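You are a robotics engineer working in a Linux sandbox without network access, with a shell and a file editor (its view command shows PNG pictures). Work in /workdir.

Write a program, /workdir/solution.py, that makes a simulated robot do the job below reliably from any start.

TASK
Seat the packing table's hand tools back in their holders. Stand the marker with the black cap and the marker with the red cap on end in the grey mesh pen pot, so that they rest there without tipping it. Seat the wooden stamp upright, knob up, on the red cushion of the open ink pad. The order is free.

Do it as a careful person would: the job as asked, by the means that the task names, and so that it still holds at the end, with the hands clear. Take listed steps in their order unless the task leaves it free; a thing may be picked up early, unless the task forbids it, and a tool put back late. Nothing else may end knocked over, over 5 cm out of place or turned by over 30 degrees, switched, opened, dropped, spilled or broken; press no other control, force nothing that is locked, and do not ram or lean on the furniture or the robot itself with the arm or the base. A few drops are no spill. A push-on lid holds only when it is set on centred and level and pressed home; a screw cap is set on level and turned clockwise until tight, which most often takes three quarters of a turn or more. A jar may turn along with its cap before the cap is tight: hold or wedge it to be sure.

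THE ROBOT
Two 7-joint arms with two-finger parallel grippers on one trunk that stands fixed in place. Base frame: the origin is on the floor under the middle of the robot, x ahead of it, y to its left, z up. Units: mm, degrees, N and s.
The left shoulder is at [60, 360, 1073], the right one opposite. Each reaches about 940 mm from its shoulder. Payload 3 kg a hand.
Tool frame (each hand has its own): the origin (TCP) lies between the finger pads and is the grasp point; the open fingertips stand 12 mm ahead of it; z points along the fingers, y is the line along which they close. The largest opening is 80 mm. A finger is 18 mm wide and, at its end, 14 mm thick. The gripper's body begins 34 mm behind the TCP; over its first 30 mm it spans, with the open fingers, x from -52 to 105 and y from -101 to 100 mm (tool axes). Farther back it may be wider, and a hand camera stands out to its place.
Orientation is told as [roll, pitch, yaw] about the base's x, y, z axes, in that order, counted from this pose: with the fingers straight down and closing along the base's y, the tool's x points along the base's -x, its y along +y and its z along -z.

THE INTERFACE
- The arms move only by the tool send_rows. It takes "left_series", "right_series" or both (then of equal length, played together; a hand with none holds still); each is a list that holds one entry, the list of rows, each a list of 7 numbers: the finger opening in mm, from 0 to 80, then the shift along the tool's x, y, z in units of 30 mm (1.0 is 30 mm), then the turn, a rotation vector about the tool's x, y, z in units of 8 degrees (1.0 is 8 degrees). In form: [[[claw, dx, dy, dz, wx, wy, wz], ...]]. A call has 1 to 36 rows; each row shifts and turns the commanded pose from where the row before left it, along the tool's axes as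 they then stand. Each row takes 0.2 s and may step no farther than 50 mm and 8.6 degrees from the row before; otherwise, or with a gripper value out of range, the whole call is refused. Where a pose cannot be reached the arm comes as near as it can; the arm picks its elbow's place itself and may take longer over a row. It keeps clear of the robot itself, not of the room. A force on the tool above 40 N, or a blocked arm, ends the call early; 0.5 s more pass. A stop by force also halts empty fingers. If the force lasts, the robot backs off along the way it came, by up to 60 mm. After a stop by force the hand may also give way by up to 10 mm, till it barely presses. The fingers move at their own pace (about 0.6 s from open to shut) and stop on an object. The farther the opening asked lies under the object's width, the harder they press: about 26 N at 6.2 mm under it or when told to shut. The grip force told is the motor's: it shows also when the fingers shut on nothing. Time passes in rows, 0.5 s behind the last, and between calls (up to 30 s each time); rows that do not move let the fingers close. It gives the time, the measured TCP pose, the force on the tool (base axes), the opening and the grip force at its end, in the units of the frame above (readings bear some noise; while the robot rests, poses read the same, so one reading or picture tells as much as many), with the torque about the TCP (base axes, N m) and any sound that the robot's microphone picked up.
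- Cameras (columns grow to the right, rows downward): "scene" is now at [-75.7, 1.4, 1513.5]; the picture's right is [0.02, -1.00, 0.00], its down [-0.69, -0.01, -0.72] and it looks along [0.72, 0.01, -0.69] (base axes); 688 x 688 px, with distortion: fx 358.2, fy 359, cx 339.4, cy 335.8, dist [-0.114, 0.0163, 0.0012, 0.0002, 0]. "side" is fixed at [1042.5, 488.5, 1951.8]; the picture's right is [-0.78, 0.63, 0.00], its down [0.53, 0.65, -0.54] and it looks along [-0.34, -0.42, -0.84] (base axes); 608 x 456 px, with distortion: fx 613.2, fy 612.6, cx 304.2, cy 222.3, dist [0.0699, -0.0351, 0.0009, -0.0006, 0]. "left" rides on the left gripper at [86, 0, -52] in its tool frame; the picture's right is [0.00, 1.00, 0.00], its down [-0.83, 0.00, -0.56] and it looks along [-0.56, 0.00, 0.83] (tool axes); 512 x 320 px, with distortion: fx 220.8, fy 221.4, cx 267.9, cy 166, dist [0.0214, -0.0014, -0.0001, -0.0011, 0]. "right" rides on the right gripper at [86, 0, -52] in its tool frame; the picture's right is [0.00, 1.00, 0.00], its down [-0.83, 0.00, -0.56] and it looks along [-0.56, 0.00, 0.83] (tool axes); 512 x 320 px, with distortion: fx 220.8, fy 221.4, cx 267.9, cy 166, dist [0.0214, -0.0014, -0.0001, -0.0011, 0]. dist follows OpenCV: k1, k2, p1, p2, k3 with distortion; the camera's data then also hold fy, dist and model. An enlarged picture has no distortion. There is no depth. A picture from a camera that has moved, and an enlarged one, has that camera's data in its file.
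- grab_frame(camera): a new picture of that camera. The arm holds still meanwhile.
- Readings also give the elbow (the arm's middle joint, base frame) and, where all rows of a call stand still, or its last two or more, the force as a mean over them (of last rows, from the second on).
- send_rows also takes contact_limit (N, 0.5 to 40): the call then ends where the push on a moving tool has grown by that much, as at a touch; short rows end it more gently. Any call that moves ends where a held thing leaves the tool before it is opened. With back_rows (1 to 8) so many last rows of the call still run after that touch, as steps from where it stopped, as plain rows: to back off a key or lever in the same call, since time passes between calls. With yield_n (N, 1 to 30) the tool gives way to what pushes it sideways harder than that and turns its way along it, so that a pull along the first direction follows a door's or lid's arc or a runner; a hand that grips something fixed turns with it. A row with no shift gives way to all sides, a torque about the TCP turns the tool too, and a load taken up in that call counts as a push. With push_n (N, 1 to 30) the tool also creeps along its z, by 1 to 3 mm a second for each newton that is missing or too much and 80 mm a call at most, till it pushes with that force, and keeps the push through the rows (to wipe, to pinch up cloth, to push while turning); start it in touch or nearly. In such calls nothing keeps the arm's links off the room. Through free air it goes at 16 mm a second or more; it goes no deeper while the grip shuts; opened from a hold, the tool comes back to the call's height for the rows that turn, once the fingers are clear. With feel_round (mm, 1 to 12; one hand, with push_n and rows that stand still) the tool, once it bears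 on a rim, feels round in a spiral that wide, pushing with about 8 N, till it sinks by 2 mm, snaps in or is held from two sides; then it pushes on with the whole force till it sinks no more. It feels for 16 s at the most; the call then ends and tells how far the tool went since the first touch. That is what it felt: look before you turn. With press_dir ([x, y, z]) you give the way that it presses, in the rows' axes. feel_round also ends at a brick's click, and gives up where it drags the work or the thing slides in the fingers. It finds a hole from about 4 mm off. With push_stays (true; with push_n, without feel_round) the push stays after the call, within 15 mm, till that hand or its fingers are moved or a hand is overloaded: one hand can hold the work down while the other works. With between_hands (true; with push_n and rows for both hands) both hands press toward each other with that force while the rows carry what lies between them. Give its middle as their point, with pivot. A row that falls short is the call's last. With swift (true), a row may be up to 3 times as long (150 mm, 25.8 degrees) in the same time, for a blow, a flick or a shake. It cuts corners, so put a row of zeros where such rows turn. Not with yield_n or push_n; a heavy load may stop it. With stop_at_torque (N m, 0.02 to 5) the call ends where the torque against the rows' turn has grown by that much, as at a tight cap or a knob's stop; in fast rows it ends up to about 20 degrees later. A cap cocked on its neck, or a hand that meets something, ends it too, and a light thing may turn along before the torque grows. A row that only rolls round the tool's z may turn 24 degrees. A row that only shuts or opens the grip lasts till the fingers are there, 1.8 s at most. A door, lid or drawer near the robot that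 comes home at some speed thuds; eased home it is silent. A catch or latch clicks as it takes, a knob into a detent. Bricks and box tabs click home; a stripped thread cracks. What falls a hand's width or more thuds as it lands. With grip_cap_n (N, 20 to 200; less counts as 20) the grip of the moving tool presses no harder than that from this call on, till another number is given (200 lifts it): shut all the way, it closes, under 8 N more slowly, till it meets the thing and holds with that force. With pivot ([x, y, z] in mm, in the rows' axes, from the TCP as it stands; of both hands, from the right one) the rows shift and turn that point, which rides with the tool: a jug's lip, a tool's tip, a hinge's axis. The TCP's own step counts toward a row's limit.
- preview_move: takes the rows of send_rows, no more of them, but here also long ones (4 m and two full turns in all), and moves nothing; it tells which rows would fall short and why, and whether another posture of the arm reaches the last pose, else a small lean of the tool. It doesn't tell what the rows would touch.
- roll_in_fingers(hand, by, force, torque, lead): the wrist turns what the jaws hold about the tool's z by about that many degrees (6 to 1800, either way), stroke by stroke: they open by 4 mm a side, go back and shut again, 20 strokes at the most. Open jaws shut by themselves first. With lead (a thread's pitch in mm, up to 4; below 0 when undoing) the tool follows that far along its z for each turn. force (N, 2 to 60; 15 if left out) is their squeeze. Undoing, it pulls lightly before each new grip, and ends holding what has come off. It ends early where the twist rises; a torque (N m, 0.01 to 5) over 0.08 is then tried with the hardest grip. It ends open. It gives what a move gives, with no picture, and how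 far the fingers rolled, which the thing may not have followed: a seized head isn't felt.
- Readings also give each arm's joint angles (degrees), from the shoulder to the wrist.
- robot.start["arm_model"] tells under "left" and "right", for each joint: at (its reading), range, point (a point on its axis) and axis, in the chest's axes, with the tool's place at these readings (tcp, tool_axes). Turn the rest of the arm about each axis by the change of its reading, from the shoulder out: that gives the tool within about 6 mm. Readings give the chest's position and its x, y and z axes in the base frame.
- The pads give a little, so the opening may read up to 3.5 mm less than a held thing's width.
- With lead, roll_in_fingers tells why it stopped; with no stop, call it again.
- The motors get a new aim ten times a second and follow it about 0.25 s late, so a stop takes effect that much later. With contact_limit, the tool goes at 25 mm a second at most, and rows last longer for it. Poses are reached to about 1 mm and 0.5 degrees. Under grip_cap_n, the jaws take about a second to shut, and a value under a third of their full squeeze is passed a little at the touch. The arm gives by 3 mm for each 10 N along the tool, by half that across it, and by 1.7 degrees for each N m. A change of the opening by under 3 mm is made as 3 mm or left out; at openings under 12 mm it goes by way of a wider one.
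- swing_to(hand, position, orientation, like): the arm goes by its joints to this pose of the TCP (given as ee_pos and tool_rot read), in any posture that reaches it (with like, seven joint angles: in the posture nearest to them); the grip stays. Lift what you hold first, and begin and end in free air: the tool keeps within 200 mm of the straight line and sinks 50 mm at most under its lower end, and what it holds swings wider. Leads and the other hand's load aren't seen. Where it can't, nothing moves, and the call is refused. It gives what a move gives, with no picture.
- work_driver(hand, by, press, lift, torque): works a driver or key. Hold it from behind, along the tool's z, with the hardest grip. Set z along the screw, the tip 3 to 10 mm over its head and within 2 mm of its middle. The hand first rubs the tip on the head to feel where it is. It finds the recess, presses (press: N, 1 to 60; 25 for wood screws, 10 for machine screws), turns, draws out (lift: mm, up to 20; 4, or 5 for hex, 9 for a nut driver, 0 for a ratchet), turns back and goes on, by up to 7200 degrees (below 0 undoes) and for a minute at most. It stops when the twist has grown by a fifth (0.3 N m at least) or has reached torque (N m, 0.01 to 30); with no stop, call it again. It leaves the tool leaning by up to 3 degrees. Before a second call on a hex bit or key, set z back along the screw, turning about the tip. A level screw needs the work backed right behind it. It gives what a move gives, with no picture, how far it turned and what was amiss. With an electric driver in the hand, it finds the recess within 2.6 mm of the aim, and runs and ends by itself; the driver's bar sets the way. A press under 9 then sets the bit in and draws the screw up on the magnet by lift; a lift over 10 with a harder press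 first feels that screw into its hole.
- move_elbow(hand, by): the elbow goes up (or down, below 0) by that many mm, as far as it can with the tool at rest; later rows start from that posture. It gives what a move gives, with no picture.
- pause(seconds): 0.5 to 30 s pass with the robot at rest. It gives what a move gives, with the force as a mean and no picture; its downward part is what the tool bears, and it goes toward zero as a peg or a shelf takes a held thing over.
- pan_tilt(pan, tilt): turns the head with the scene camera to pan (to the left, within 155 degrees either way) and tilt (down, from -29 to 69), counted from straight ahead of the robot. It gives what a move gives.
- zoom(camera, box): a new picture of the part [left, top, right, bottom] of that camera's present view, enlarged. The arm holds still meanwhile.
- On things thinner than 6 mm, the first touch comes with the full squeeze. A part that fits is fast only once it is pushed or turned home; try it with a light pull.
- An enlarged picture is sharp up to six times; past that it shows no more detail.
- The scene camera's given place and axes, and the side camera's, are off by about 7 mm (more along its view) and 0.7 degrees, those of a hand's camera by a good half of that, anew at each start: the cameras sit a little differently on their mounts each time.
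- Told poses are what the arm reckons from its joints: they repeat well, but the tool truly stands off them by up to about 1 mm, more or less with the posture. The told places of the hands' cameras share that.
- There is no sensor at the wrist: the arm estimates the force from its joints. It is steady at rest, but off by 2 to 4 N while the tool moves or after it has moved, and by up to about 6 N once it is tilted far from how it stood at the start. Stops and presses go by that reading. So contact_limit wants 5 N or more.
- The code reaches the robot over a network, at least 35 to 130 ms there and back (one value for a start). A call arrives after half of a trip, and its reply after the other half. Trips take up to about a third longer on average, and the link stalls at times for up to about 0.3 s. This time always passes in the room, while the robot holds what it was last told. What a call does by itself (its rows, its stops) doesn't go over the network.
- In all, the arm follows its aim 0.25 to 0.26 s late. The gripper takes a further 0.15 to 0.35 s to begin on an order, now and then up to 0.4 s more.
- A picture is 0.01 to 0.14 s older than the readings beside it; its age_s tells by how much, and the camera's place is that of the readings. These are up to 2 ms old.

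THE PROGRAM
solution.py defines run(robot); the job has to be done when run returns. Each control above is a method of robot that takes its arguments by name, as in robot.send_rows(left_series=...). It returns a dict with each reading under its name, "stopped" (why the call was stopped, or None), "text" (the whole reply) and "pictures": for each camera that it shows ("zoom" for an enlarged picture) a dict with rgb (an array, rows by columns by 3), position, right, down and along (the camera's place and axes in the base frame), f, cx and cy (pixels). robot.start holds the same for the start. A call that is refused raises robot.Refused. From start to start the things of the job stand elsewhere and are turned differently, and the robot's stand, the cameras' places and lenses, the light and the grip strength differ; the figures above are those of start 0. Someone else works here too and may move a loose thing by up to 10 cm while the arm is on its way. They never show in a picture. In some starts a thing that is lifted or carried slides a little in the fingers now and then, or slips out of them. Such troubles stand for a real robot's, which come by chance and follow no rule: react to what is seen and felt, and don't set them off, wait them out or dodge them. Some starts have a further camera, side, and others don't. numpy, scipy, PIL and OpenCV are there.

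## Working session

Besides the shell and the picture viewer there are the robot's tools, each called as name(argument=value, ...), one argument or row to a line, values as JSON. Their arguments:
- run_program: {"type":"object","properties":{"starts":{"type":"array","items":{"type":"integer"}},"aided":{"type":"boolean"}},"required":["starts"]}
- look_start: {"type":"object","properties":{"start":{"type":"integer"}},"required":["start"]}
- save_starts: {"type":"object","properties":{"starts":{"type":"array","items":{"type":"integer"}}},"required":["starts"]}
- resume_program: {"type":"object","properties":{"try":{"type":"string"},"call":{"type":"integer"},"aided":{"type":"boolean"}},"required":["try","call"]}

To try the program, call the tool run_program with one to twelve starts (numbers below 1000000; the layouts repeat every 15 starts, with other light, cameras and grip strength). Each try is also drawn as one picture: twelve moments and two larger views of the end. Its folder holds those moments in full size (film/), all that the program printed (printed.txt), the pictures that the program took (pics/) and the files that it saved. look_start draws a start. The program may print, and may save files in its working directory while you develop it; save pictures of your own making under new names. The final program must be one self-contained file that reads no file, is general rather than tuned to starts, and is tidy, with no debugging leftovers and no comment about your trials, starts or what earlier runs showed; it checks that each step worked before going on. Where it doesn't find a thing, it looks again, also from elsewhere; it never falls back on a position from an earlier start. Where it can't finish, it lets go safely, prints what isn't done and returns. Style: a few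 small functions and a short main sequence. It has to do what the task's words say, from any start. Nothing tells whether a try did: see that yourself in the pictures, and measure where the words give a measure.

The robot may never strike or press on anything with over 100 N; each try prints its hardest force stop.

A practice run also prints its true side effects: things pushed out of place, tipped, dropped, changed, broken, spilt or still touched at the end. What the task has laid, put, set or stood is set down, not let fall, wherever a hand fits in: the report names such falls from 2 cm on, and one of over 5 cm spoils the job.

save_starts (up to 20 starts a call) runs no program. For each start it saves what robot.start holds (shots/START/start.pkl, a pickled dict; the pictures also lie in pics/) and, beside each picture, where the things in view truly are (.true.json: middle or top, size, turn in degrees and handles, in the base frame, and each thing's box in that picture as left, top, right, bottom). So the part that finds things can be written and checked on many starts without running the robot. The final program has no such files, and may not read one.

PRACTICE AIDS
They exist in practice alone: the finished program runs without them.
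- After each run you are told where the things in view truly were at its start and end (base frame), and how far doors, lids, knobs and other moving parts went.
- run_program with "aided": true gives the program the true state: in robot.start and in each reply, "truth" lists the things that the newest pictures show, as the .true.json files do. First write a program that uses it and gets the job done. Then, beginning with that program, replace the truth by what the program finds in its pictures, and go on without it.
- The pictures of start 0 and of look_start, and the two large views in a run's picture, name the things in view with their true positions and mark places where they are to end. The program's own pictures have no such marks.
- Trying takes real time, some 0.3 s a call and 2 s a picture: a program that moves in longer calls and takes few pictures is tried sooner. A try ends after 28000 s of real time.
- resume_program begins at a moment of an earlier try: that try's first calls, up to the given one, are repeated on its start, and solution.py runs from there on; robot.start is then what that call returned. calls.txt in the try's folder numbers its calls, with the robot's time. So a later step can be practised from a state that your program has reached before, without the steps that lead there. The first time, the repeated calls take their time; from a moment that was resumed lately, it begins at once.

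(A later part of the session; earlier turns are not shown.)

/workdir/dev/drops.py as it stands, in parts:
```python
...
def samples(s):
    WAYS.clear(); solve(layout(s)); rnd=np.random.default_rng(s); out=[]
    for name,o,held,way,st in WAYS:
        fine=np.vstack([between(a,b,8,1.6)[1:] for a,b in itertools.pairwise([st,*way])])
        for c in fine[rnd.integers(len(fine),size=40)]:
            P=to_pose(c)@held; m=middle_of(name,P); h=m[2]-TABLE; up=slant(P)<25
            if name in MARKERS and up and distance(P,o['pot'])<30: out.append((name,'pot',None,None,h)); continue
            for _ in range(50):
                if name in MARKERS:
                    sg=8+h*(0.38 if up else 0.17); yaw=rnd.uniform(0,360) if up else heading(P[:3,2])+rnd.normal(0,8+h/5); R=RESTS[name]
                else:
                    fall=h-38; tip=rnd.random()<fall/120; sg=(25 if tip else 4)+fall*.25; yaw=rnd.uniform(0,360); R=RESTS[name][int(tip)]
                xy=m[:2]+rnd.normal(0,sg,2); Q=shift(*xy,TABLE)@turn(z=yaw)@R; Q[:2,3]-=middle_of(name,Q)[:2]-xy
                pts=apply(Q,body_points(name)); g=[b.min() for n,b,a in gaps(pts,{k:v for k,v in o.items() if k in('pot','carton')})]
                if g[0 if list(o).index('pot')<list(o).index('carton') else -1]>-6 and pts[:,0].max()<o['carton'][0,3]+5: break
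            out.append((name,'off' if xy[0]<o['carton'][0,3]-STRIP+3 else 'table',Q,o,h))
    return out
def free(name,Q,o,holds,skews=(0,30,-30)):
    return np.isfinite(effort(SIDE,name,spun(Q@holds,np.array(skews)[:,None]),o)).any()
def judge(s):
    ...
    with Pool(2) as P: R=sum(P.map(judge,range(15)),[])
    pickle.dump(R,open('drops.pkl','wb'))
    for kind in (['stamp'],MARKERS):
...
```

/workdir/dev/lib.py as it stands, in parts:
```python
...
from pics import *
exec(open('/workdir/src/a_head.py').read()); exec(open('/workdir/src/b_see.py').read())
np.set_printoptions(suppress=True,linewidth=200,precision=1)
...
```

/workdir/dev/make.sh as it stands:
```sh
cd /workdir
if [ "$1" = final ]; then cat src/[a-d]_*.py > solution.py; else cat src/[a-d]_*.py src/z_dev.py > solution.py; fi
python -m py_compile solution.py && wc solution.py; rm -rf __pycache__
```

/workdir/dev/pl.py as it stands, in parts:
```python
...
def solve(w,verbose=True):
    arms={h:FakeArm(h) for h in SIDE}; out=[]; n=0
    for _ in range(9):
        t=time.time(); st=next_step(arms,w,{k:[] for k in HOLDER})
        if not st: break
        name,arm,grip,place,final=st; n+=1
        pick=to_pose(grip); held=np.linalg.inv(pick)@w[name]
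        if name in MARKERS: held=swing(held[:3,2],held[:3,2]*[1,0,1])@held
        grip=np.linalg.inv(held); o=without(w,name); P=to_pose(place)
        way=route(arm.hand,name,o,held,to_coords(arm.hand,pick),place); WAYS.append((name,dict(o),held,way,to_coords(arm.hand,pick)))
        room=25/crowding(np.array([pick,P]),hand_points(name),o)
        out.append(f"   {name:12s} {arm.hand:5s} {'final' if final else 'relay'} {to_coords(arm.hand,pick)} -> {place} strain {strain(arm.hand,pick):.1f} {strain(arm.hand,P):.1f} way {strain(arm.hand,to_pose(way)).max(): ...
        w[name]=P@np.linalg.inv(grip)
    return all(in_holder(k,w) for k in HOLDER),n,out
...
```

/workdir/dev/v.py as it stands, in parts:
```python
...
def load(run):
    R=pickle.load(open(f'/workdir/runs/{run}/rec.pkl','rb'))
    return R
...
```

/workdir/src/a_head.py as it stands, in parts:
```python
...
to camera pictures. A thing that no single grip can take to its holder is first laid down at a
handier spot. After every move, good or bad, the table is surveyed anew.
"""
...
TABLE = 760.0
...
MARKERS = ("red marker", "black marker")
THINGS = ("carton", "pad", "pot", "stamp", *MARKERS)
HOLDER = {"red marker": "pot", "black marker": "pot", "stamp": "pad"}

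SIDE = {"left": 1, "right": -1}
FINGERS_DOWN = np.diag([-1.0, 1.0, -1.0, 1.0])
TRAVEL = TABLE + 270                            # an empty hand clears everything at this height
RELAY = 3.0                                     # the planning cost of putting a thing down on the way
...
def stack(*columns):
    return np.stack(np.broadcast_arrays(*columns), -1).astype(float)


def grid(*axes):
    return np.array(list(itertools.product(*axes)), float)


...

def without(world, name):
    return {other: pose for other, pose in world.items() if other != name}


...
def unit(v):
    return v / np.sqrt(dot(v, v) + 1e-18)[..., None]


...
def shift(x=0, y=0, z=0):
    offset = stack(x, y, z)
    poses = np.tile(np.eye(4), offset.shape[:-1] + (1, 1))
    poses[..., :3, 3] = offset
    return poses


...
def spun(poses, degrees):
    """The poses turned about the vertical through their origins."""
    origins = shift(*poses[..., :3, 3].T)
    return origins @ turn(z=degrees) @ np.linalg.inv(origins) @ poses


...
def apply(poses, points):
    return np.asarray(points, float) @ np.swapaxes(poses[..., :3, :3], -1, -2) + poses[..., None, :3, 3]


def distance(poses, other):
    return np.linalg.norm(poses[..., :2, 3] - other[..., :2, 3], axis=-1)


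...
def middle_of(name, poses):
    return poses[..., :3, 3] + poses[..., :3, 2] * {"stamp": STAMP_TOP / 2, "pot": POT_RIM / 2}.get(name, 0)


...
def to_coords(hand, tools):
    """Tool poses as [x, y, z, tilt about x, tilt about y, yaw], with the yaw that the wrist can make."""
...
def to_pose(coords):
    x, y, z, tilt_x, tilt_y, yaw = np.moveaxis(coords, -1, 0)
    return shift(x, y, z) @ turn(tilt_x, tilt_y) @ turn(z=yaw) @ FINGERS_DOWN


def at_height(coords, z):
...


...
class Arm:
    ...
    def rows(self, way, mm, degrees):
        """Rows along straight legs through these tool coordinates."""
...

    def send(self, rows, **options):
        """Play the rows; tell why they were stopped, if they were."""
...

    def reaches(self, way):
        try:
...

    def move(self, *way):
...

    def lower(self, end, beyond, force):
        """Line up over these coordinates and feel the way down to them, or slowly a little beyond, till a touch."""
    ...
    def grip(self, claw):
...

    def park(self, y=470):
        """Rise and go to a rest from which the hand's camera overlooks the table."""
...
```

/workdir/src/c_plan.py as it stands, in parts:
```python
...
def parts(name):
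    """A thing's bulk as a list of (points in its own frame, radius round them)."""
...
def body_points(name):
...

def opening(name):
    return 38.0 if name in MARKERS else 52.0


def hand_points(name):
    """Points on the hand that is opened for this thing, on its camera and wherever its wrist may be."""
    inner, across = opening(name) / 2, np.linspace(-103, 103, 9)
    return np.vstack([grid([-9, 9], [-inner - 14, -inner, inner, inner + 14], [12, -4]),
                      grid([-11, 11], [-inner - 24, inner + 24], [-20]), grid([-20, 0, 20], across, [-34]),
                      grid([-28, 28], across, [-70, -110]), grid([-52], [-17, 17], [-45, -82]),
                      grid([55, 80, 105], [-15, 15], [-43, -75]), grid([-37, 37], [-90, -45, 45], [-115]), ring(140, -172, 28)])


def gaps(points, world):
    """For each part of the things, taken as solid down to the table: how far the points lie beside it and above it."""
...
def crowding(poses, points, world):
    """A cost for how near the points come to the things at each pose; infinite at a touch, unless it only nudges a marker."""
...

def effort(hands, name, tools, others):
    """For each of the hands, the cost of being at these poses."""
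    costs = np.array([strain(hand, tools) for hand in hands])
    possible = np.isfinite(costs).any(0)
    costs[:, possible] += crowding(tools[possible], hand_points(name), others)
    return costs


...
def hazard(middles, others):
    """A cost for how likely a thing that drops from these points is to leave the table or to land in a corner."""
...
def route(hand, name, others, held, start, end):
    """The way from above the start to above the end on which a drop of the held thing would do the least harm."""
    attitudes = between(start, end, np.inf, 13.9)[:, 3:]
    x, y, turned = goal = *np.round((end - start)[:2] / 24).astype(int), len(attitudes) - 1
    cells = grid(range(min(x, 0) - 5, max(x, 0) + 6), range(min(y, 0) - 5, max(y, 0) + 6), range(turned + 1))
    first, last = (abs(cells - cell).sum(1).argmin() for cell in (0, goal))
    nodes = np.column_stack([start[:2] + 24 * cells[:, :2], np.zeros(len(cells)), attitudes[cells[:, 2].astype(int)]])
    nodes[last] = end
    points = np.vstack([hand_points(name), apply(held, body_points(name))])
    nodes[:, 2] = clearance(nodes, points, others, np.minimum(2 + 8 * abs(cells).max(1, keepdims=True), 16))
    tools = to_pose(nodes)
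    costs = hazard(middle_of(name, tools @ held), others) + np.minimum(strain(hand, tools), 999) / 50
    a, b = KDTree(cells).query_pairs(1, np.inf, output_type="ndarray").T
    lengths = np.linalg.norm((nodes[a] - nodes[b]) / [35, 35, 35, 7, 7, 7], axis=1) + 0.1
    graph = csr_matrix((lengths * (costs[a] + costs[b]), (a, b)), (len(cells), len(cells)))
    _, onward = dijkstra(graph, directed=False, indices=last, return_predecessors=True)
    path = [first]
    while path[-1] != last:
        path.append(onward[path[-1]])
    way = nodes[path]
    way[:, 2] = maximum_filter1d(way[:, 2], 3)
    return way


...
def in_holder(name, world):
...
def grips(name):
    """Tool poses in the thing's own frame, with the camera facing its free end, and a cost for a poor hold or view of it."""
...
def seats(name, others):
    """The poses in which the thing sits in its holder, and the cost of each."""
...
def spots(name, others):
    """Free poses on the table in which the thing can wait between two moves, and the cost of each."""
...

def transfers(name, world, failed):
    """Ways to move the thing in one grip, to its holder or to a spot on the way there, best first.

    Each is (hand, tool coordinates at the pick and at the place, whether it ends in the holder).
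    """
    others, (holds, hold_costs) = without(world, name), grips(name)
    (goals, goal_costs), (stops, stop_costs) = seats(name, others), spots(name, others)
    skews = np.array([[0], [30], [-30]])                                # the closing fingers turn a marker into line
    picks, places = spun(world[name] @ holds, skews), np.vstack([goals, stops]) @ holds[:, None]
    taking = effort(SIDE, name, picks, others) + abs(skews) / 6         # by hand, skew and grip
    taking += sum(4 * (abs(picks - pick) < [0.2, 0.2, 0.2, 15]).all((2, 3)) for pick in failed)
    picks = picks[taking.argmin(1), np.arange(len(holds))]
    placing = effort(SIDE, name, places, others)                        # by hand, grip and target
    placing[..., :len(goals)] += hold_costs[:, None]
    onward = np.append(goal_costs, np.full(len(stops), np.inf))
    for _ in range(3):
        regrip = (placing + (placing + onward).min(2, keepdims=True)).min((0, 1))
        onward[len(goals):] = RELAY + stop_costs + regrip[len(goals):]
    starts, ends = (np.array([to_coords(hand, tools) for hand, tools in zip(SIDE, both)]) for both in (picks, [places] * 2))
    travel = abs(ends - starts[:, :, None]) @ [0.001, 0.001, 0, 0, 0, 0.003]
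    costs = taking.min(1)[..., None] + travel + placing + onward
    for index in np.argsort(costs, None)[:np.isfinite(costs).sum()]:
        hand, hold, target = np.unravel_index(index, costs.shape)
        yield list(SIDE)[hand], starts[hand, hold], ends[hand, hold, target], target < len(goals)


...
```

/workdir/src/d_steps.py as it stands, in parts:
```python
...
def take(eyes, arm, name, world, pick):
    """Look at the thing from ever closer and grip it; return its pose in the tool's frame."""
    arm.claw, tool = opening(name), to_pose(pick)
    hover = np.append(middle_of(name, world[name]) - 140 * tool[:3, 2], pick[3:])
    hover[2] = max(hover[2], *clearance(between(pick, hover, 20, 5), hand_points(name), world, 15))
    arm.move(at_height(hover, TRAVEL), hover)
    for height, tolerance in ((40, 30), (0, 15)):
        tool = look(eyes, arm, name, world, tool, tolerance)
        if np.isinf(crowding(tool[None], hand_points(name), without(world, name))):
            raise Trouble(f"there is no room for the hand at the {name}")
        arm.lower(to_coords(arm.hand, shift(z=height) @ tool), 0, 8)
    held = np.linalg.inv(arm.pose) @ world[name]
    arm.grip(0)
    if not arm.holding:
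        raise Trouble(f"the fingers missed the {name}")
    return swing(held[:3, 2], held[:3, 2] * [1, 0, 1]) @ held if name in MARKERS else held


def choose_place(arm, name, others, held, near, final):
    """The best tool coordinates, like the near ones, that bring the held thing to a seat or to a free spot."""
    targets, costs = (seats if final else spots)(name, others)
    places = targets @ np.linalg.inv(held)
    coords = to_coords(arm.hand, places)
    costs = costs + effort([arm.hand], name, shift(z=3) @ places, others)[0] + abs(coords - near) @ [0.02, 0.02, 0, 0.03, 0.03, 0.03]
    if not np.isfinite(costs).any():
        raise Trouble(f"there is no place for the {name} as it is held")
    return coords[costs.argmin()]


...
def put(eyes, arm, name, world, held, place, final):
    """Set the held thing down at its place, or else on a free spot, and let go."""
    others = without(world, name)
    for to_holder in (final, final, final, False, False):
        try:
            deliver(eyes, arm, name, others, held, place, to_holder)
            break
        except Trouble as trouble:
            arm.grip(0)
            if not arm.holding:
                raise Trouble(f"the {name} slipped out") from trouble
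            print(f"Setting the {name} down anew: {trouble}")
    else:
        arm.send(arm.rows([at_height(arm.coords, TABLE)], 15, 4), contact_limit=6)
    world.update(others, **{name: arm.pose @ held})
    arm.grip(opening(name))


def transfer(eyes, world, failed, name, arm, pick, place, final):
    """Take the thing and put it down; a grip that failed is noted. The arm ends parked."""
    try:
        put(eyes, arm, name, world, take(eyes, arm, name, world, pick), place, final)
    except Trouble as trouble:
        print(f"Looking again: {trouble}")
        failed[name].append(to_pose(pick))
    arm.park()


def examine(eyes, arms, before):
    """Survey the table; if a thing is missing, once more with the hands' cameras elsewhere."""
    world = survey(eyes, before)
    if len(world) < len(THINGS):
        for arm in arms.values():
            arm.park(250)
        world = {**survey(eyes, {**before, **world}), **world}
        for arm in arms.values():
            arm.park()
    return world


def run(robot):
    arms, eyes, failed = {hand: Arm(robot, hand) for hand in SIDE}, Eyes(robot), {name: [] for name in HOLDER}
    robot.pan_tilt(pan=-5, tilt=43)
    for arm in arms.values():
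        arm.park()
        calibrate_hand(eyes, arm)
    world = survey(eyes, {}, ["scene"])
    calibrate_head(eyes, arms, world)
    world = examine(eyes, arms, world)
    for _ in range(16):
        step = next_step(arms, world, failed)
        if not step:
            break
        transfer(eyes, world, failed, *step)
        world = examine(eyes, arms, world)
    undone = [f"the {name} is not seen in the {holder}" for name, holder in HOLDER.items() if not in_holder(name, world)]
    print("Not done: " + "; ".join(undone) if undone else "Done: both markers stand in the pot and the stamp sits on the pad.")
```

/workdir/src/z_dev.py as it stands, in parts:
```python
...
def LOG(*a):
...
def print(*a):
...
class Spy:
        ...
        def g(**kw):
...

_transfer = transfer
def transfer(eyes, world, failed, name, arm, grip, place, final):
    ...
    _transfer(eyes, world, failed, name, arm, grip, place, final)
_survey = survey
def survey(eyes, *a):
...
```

View /workdir/dev/a.png

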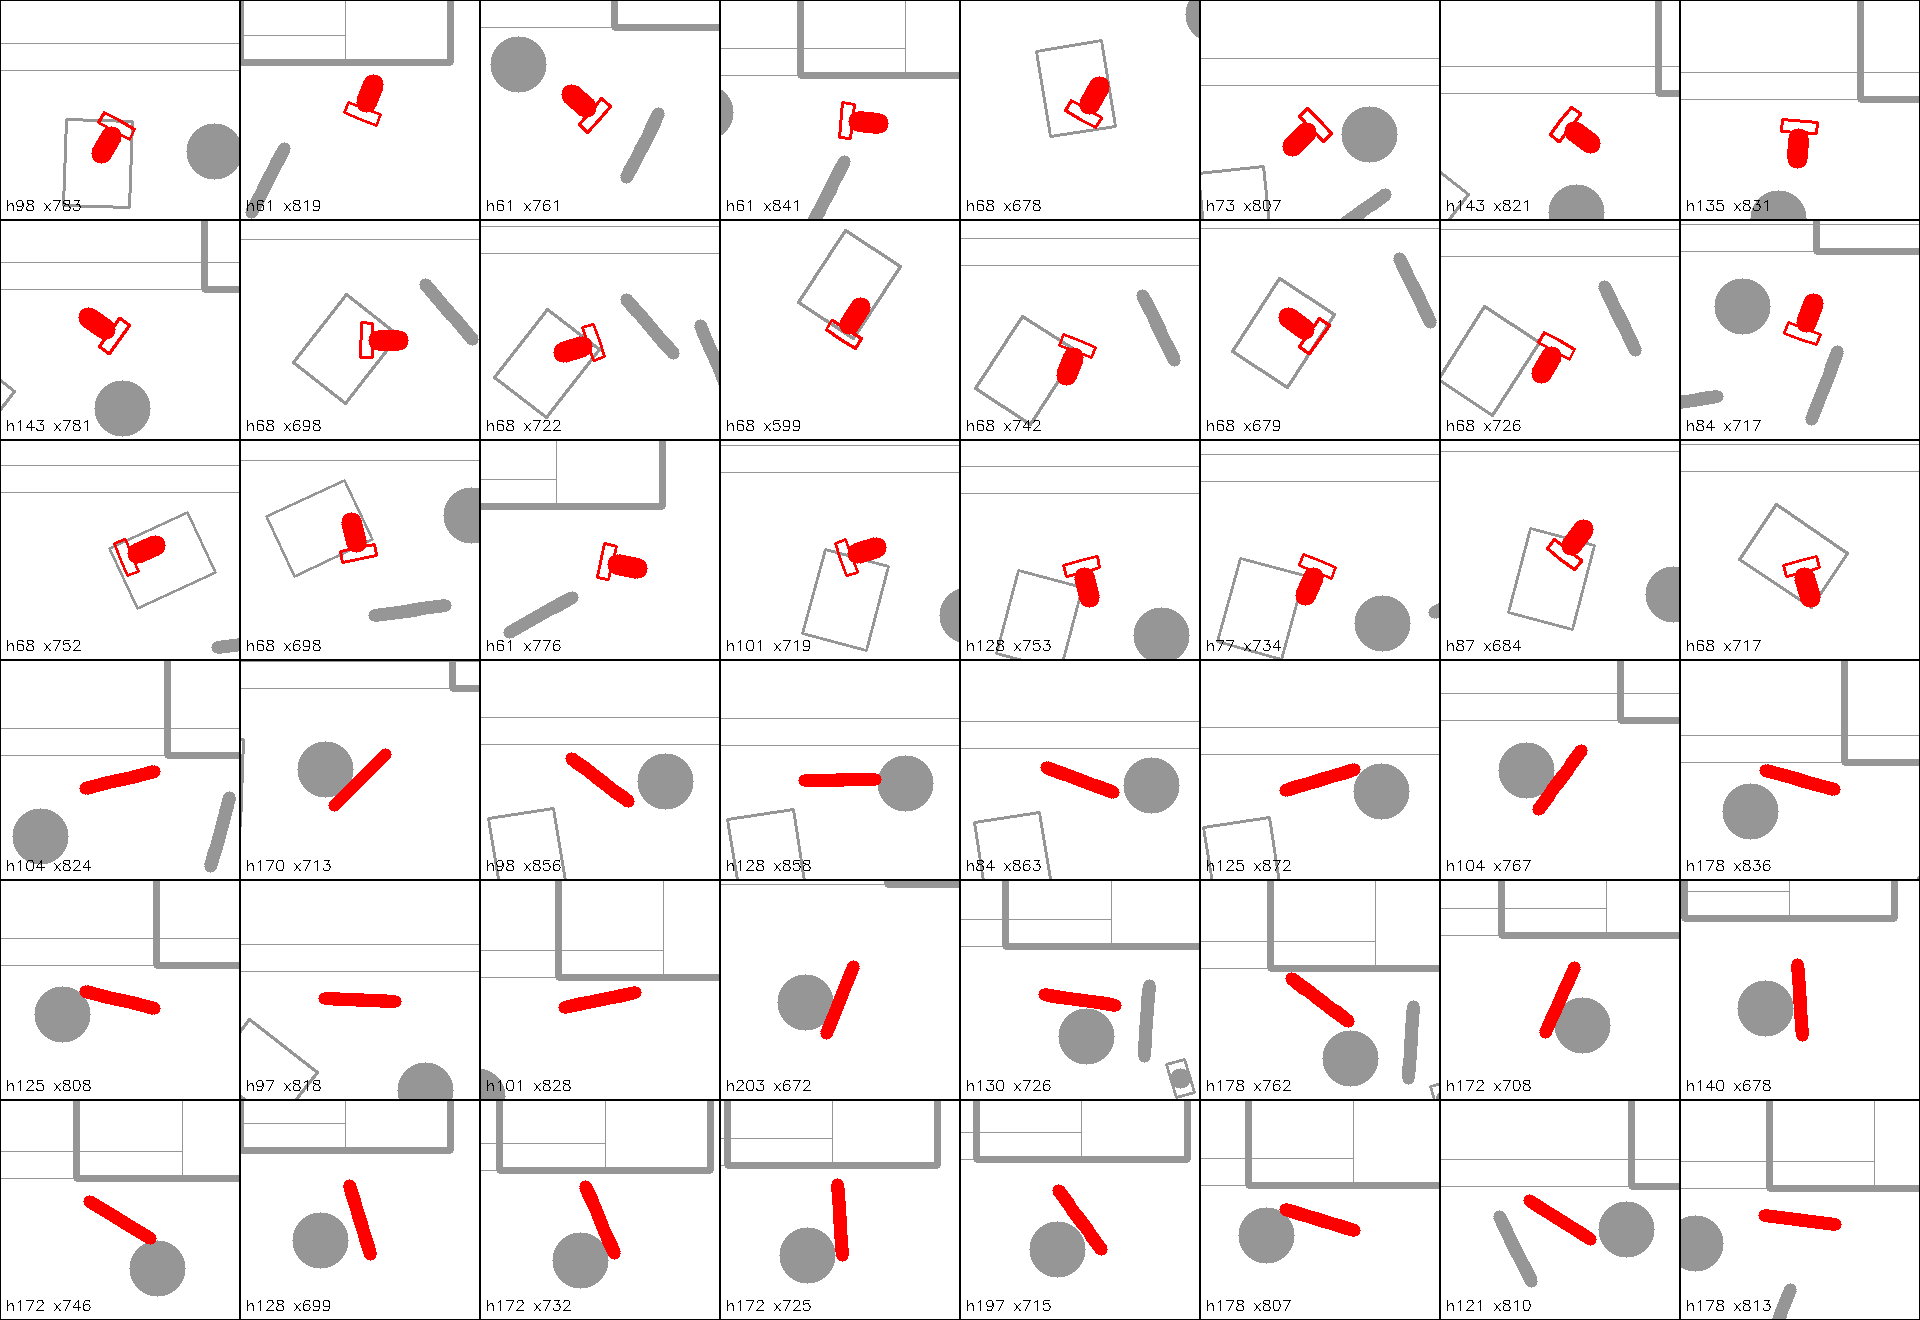

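```bash
cd /workdir && grep -c preview runs/01[1-4]*/log.txt | grep -v ":0" | tr '\n' ' '; cat > dev/ed.py <<'E'
def edit(p,pairs):
    p='/workdir/'+p; s=open(p).read()
    for old,new in pairs:
        if isinstance(old,tuple): old=s[s.index(old[0]):s.index(old[1],s.index(old[0])) if old[1] else None]
        assert s.count(old)==1,old
        s=s.replace(old,new)
    open(p,'w').write(s)
E
cd dev && python - <<'E'
from ed import edit
edit('src/a_head.py',[
('''HOLDER = {"red marker": "pot", "black marker": "pot", "stamp": "pad"}
''','''HOLDER = {"red marker": "pot", "black marker": "pot", "stamp": "pad"}
OPENING = {"red marker": 38.0, "black marker": 38.0, "stamp": 52.0}
'''),
("handier spot. After","handier spot; one that lies where no grip fits is first nudged into the open. After")])
edit('src/c_plan.py',[
(("def opening(name):","    return np.vstack([grid([-9, 9]"),'''def hand_points(claw):
    """Points on the hand at this opening, on its camera and wherever its wrist may be."""
    inner, across = claw / 2, np.linspace(-103, 103, 9)
'''),
("def effort(hands, name, tools, others):","def effort(hands, claw, tools, others):"),
("crowding(tools[possible], hand_points(name), others)","crowding(tools[possible], hand_points(claw), others)"),
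("np.vstack([hand_points(name), apply(held","np.vstack([hand_points(OPENING[name]), apply(held"),
(("def transfers(",None),'''def transfers(name, world, used):
    """Ways to move the thing in one grip, to its holder or to a spot on the way there, best first.

    Each is (hand, tool coordinates at the start and at the end, "seat" or "lay"). Grips that were used before cost more.
    """
    def price(tools):
        repeats = sum((abs(tools - tool) < [0.2, 0.2, 0.2, 15]).all((-2, -1)) for tool in used)
        return effort(SIDE, OPENING[name], tools, others) + np.where(repeats < 2, 2.5 * repeats, np.inf)

    others, (holds, hold_costs) = without(world, name), grips(name)
    (goals, goal_costs), (stops, stop_costs) = seats(name, others), spots(name, others)
    picks, places = world[name] @ holds[:, None], np.vstack([goals, stops]) @ holds[:, None]
    placing = price(places)                         # by hand, grip and target
    placing[..., :len(goals)] += hold_costs[:, None]
    onward = np.append(goal_costs, np.full(len(stops), np.inf))
    for _ in range(3):
        regrip = (placing + (placing + onward).min(2, keepdims=True)).min((0, 1))
        onward[len(goals):] = RELAY + stop_costs + regrip[len(goals):]
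    starts, ends = (np.array([to_coords(hand, tools) for hand in SIDE]) for tools in (picks, places))
    for hand, hold, target in ranked(price(picks) + abs(ends - starts) @ [0.001, 0.001, 0, 0, 0, 0.003] + placing + onward):
        yield list(SIDE)[hand], starts[hand, hold, 0], ends[hand, hold, target], "seat" if target < len(goals) else "lay"


def nudges(name, world, used):
    """Ways to push the thing into the open with the shut fingers, best first, each in the form of a transfer."""
    random, others, body = np.random.default_rng(len(used)), without(world, name), body_points(name)
    bearing, tilt_x, tilt_y, yaw = random.uniform((0, -30, -30, 0), (2 * np.pi, 30, 30, 360), (8000, 4)).T
    along, touch = stack(np.cos(bearing), np.sin(bearing), 0), random.choice(apply(world[name], body), 8000)
    tools = to_pose(stack(*touch.T[:2], TABLE + 15 + np.hypot(tilt_x, tilt_y) / 7, tilt_x, tilt_y, yaw))
    starts, middles, ends, pushed = (shift(*(mm * along).T) @ poses for mm, poses in
                                     ((-30, tools), (10, tools), (55, tools), (65, world[name])))
    lever = abs(np.cross(touch - middle_of(name, world[name]), along)[:, 2])
    costs = effort(SIDE, 0, starts, world) + effort(SIDE, 0, middles, others) + effort(SIDE, 0, ends, others) + lever / 20
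    for hand, way in ranked(costs + crowding(shift(z=2) @ pushed, body, others) + 50 * hazard(middle_of(name, pushed), others)):
        hand = list(SIDE)[hand]
        yield hand, to_coords(hand, starts[way]), to_coords(hand, ends[way]), "nudge"


def reachable(arms, ways):
    """The first of these ways that its arm can follow."""
    refused = []
    for hand, start, end, aim in ways:
        trial = np.append(start, end)
        if not any((abs(trial - other) < 12).all() for other in refused):
            if arms[hand].reaches([at_height(start, TRAVEL), start, at_height(end, end[2] + 120), end]):
                return arms[hand], start, end, aim
            refused.append(trial)
        if len(refused) == 30:
            break
    return None


def next_step(arms, world, used):
    """The next thing to move and how: a marker beside the pad, else the stamp, else the marker nearer to the pot."""
    def urgency(name):
        to_pad, to_pot = (distance(world[name], world.get(holder, np.eye(4))) for holder in ("pad", "pot"))
        return (len(used[name]) // 4, *((170, 0) if name == "stamp" else (min(to_pad, 171), to_pot)))

    todo = [name for name, holder in HOLDER.items() if name in world and holder in world and not in_holder(name, world)]
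    for ways, name in itertools.product((transfers, nudges), sorted(todo, key=urgency)):
        if way := reachable(arms, ways(name, world, used[name])):
            return name, *way
    return None
'''),
])
edit('src/a_head.py',[('''def without(world, name):''','''def ranked(costs):
    """The indices of the finite costs, from the lowest up."""
    return zip(*np.unravel_index(np.argsort(costs, None)[:np.isfinite(costs).sum()], costs.shape))


def without(world, name):''')])
edit('src/d_steps.py',[
("arm.claw, tool = opening(name), to_pose(pick)","arm.claw, tool, hand = OPENING[name], to_pose(pick), hand_points(OPENING[name])"),
("hand_points(name), world, 15))","hand, world, 15))"),
("crowding(tool[None], hand_points(name), without","crowding(tool[None], hand, without"),
("effort([arm.hand], name, shift(z=3) @ places, others)[0] + abs(coords - near) @ [0.02, 0.02, 0, 0.03, 0.03, 0.03]",
 "abs(coords - near) @ [0.02, 0.02, 0, 0.03, 0.03, 0.03]\n    costs += effort([arm.hand], arm_opening, shift(z=3) @ places, others)[0]".replace("arm_opening","OPENING[name]")),
("    arm.grip(opening(name))","    arm.grip(OPENING[name])"),
(("def transfer(","def examine("),'''def nudge(arm, start, end):
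    """Push gently along the table with the shut fingers."""
    arm.claw = 0
    arm.move(at_height(start, TRAVEL), at_height(start, TABLE + 170))
    arm.lower(start, 0, 8)
    arm.send(arm.rows([end], 10, 4), contact_limit=8)


def attempt(eyes, world, used, name, arm, start, end, aim):
    """Carry out one step, as far as it goes. The arm ends parked."""
    used[name].append(to_pose(start))
    try:
        if aim == "nudge":
            nudge(arm, start, end)
        else:
            put(eyes, arm, name, world, take(eyes, arm, name, world, start), end, aim == "seat")
    except Trouble as trouble:
        print(f"Looking again: {trouble}")
    arm.park()


'''),
("arms, eyes, failed =","arms, eyes, used ="),
("for _ in range(16):\n        step = next_step(arms, world, failed)","for _ in range(24):\n        step = next_step(arms, world, used)"),
("transfer(eyes, world, failed, *step)","attempt(eyes, world, used, *step)"),
])
edit('src/z_dev.py',[(("_transfer = transfer","_survey = survey"),'''_attempt = attempt
def attempt(eyes, world, used, name, arm, grip, place, aim):
    LOG("PRINT STEP", name, arm.hand, {"seat": "final", "lay": "relay"}.get(aim, aim), grip, place)
    builtins.print(name, arm.hand, aim, end="; ")
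    _attempt(eyes, world, used, name, arm, grip, place, aim)
''')])
edit('dev/pl.py',[("room=25/crowding(np.array([pick,P]),hand_points(name),o)","room=25/crowding(np.array([pick,P]),hand_points(OPENING[name]),o)"),("{'final' if final else 'relay'}","{final}")])
edit('dev/drops.py',[("skews=(0,30,-30)","skews=(0,)"),("effort(SIDE,name,","effort(SIDE,OPENING[name],"),
("if g[0 if list(o)","if name=='stamp' and tip and min(b.min() for n,b,a in gaps(pts,{'pad':o['pad']}))<0: Q[2,3]+=12\n                if g[0 if list(o)")])
E
cat > nud.py <<'E'
from drops import *
R=[r for r in pickle.load(open('drops.pkl','rb')) if r[1]=='stuck']
def one(r):
    n,k,Q,o,h=r; t=time.time(); w=next(nudges(n,{**o,n:Q},[]),None)
    if w is None: return None,False,time.time()-t
    d=unit((w[2]-w[1])[:3]); return w,free(n,shift(*65*d)@Q,o,grips(n)[0]),time.time()-t
from multiprocessing import Pool
with Pool(2) as P: W=P.map(one,R)
print(len(R),'no nudge',sum(w is None for w,*_ in W),'freed',sum(f for _,f,_ in W),'time',np.mean([t for *_,t in W]))
def pix(p,c): return (int((c[1]+200-p[1])*0.6),int((c[0]+200-p[0])*0.6))
ims=[]
for (n,k,Q,o,h),(w,f,_) in sorted(zip(R,W),key=lambda a:a[1][1])[:32]:
    im=np.full((220,240,3),255,np.uint8); c=Q[:3,3]
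    for name,pose in {**o,n:Q}.items():
        for pts,r in parts(name):
            cv2.polylines(im,[cv2.convexHull(np.array([pix(p,c) for p in apply(pose,pts)],np.int32))],True,(0,0,255) if name==n else (150,150,150),max(1,int(2*r*0.6)))
    if w: cv2.arrowedLine(im,pix(w[1],c),pix(w[2],c),(255,0,0),2)
    cv2.putText(im,f'h{h:.0f} x{c[0]:.0f} {f}',(5,210),0,.5,(0,0,0)); cv2.rectangle(im,(0,0),(239,219),(0,0,0)); ims.append(im)
while len(ims)%8: ims.append(ims[0]*0)
cv2.imwrite('a.png',np.vstack([np.hstack(ims[i:i+8]) for i in range(0,len(ims),8)]))
E
python drops.py && python nud.py
```

```text
['stamp'] {'ok': 91.4, 'stuck': 8.3, 'off': 0.3}
('red marker', 'black marker') {'ok': 89.7, 'stuck': 7.3, 'pot': 2.6, 'off': 0.5}
184 no nudge 27 freed 101 time 0.49178893799367157
```

View /workdir/dev/a.png

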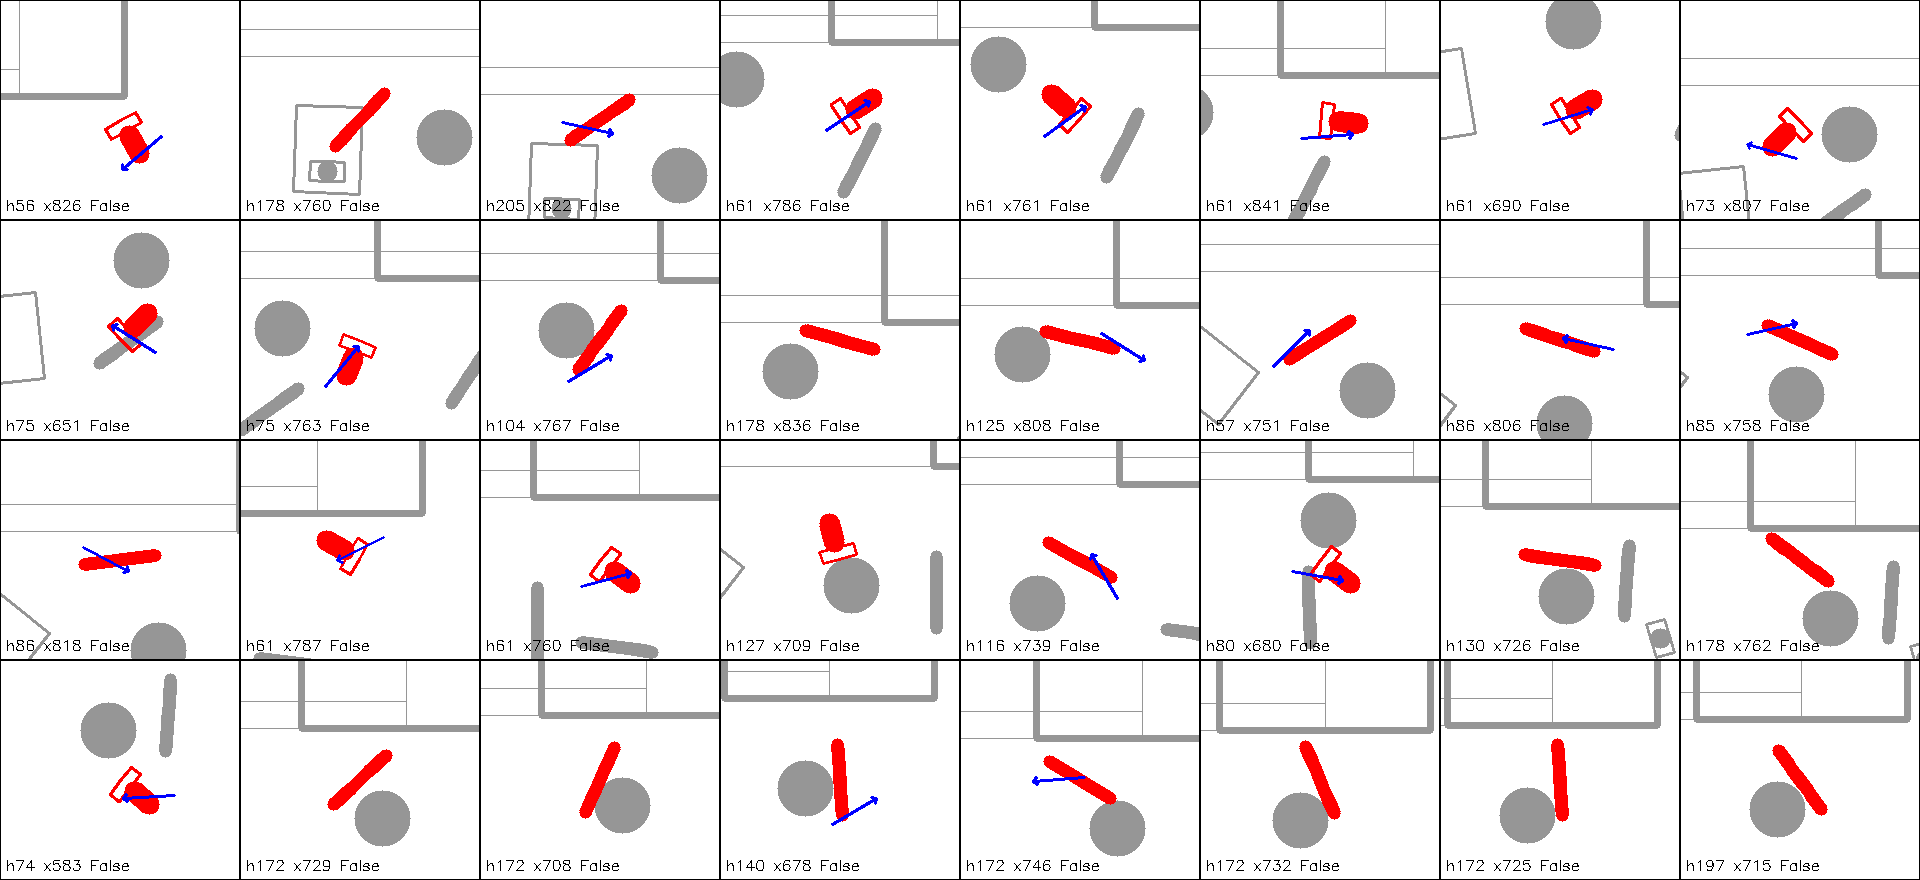

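```bash
cd /workdir/dev && python - <<'E'
from ed import edit
edit('src/c_plan.py',[
('''    picks, places = world[name] @ holds[:, None], np.vstack([goals, stops]) @ holds[:, None]
    placing = price(places)                         # by hand, grip and target
''','''    picks, places = spun(world[name] @ holds[:, None], SKEWS), np.vstack([goals, stops]) @ holds[:, None]
    taking, placing = price(picks) + abs(SKEWS) / 6, price(places)      # by hand, grip and skew or target
'''),
(('''    starts, ends = (np.array([to_coords(hand, tools) for hand in SIDE])''','def reachable'),'''    starts, ends = (np.array([to_coords(hand, tools) for hand in SIDE]) for tools in (picks, places))
    starts = np.take_along_axis(starts, taking.argmin(2)[..., None, None], 2)
    travel = abs(ends - starts) @ [0.001, 0.001, 0, 0, 0, 0.003]
    for hand, hold, target in ranked(taking.min(2, keepdims=True) + travel + placing + onward):
        yield list(SIDE)[hand], starts[hand, hold, 0], ends[hand, hold, target], "seat" if target < len(goals) else "lay"


def nudges(name, world, used):
    """Ways to push the thing with the shut fingers to where a grip fits, best first, each in the form of a transfer."""
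    random, others, pose = np.random.default_rng(len(used)), without(world, name), world[name]
    spot, bearing, runup, push, tilt_x, tilt_y, yaw = random.uniform((-1, 0, 18, 15, -35, -35, 0), (1, 2 * np.pi, 50, 70, 35, 35, 360), (40000, 7)).T
    along, offset = stack(np.cos(bearing), np.sin(bearing), 0), np.outer(spot, pose[:3, 2]) * (60 if name in MARKERS else 30)
    x, y, _ = (middle_of(name, pose) + offset).T
    tools = to_pose(stack(x, y, TABLE + 15 + np.hypot(tilt_x, tilt_y) / 7, tilt_x, tilt_y, yaw))
    starts, ends = (shift(*(mm * along.T)) @ tools for mm in (-runup, push - 20))
    lever = np.cross(offset, along)[:, 2] / 40      # a push beside the middle turns the thing more and shifts it less
    pushed = shift(*(push / (1 + lever ** 2) * along.T)) @ spun(pose, np.degrees(push / 40 * lever / (1 + lever ** 2)))
    costs = effort(SIDE, 0, starts, world) / 2 + 50 * hazard(middle_of(name, pushed), others)
    for way in np.argsort(costs.min(0))[:300]:
        ...


'''),
])
E
echo
```

```text
(no output)
```

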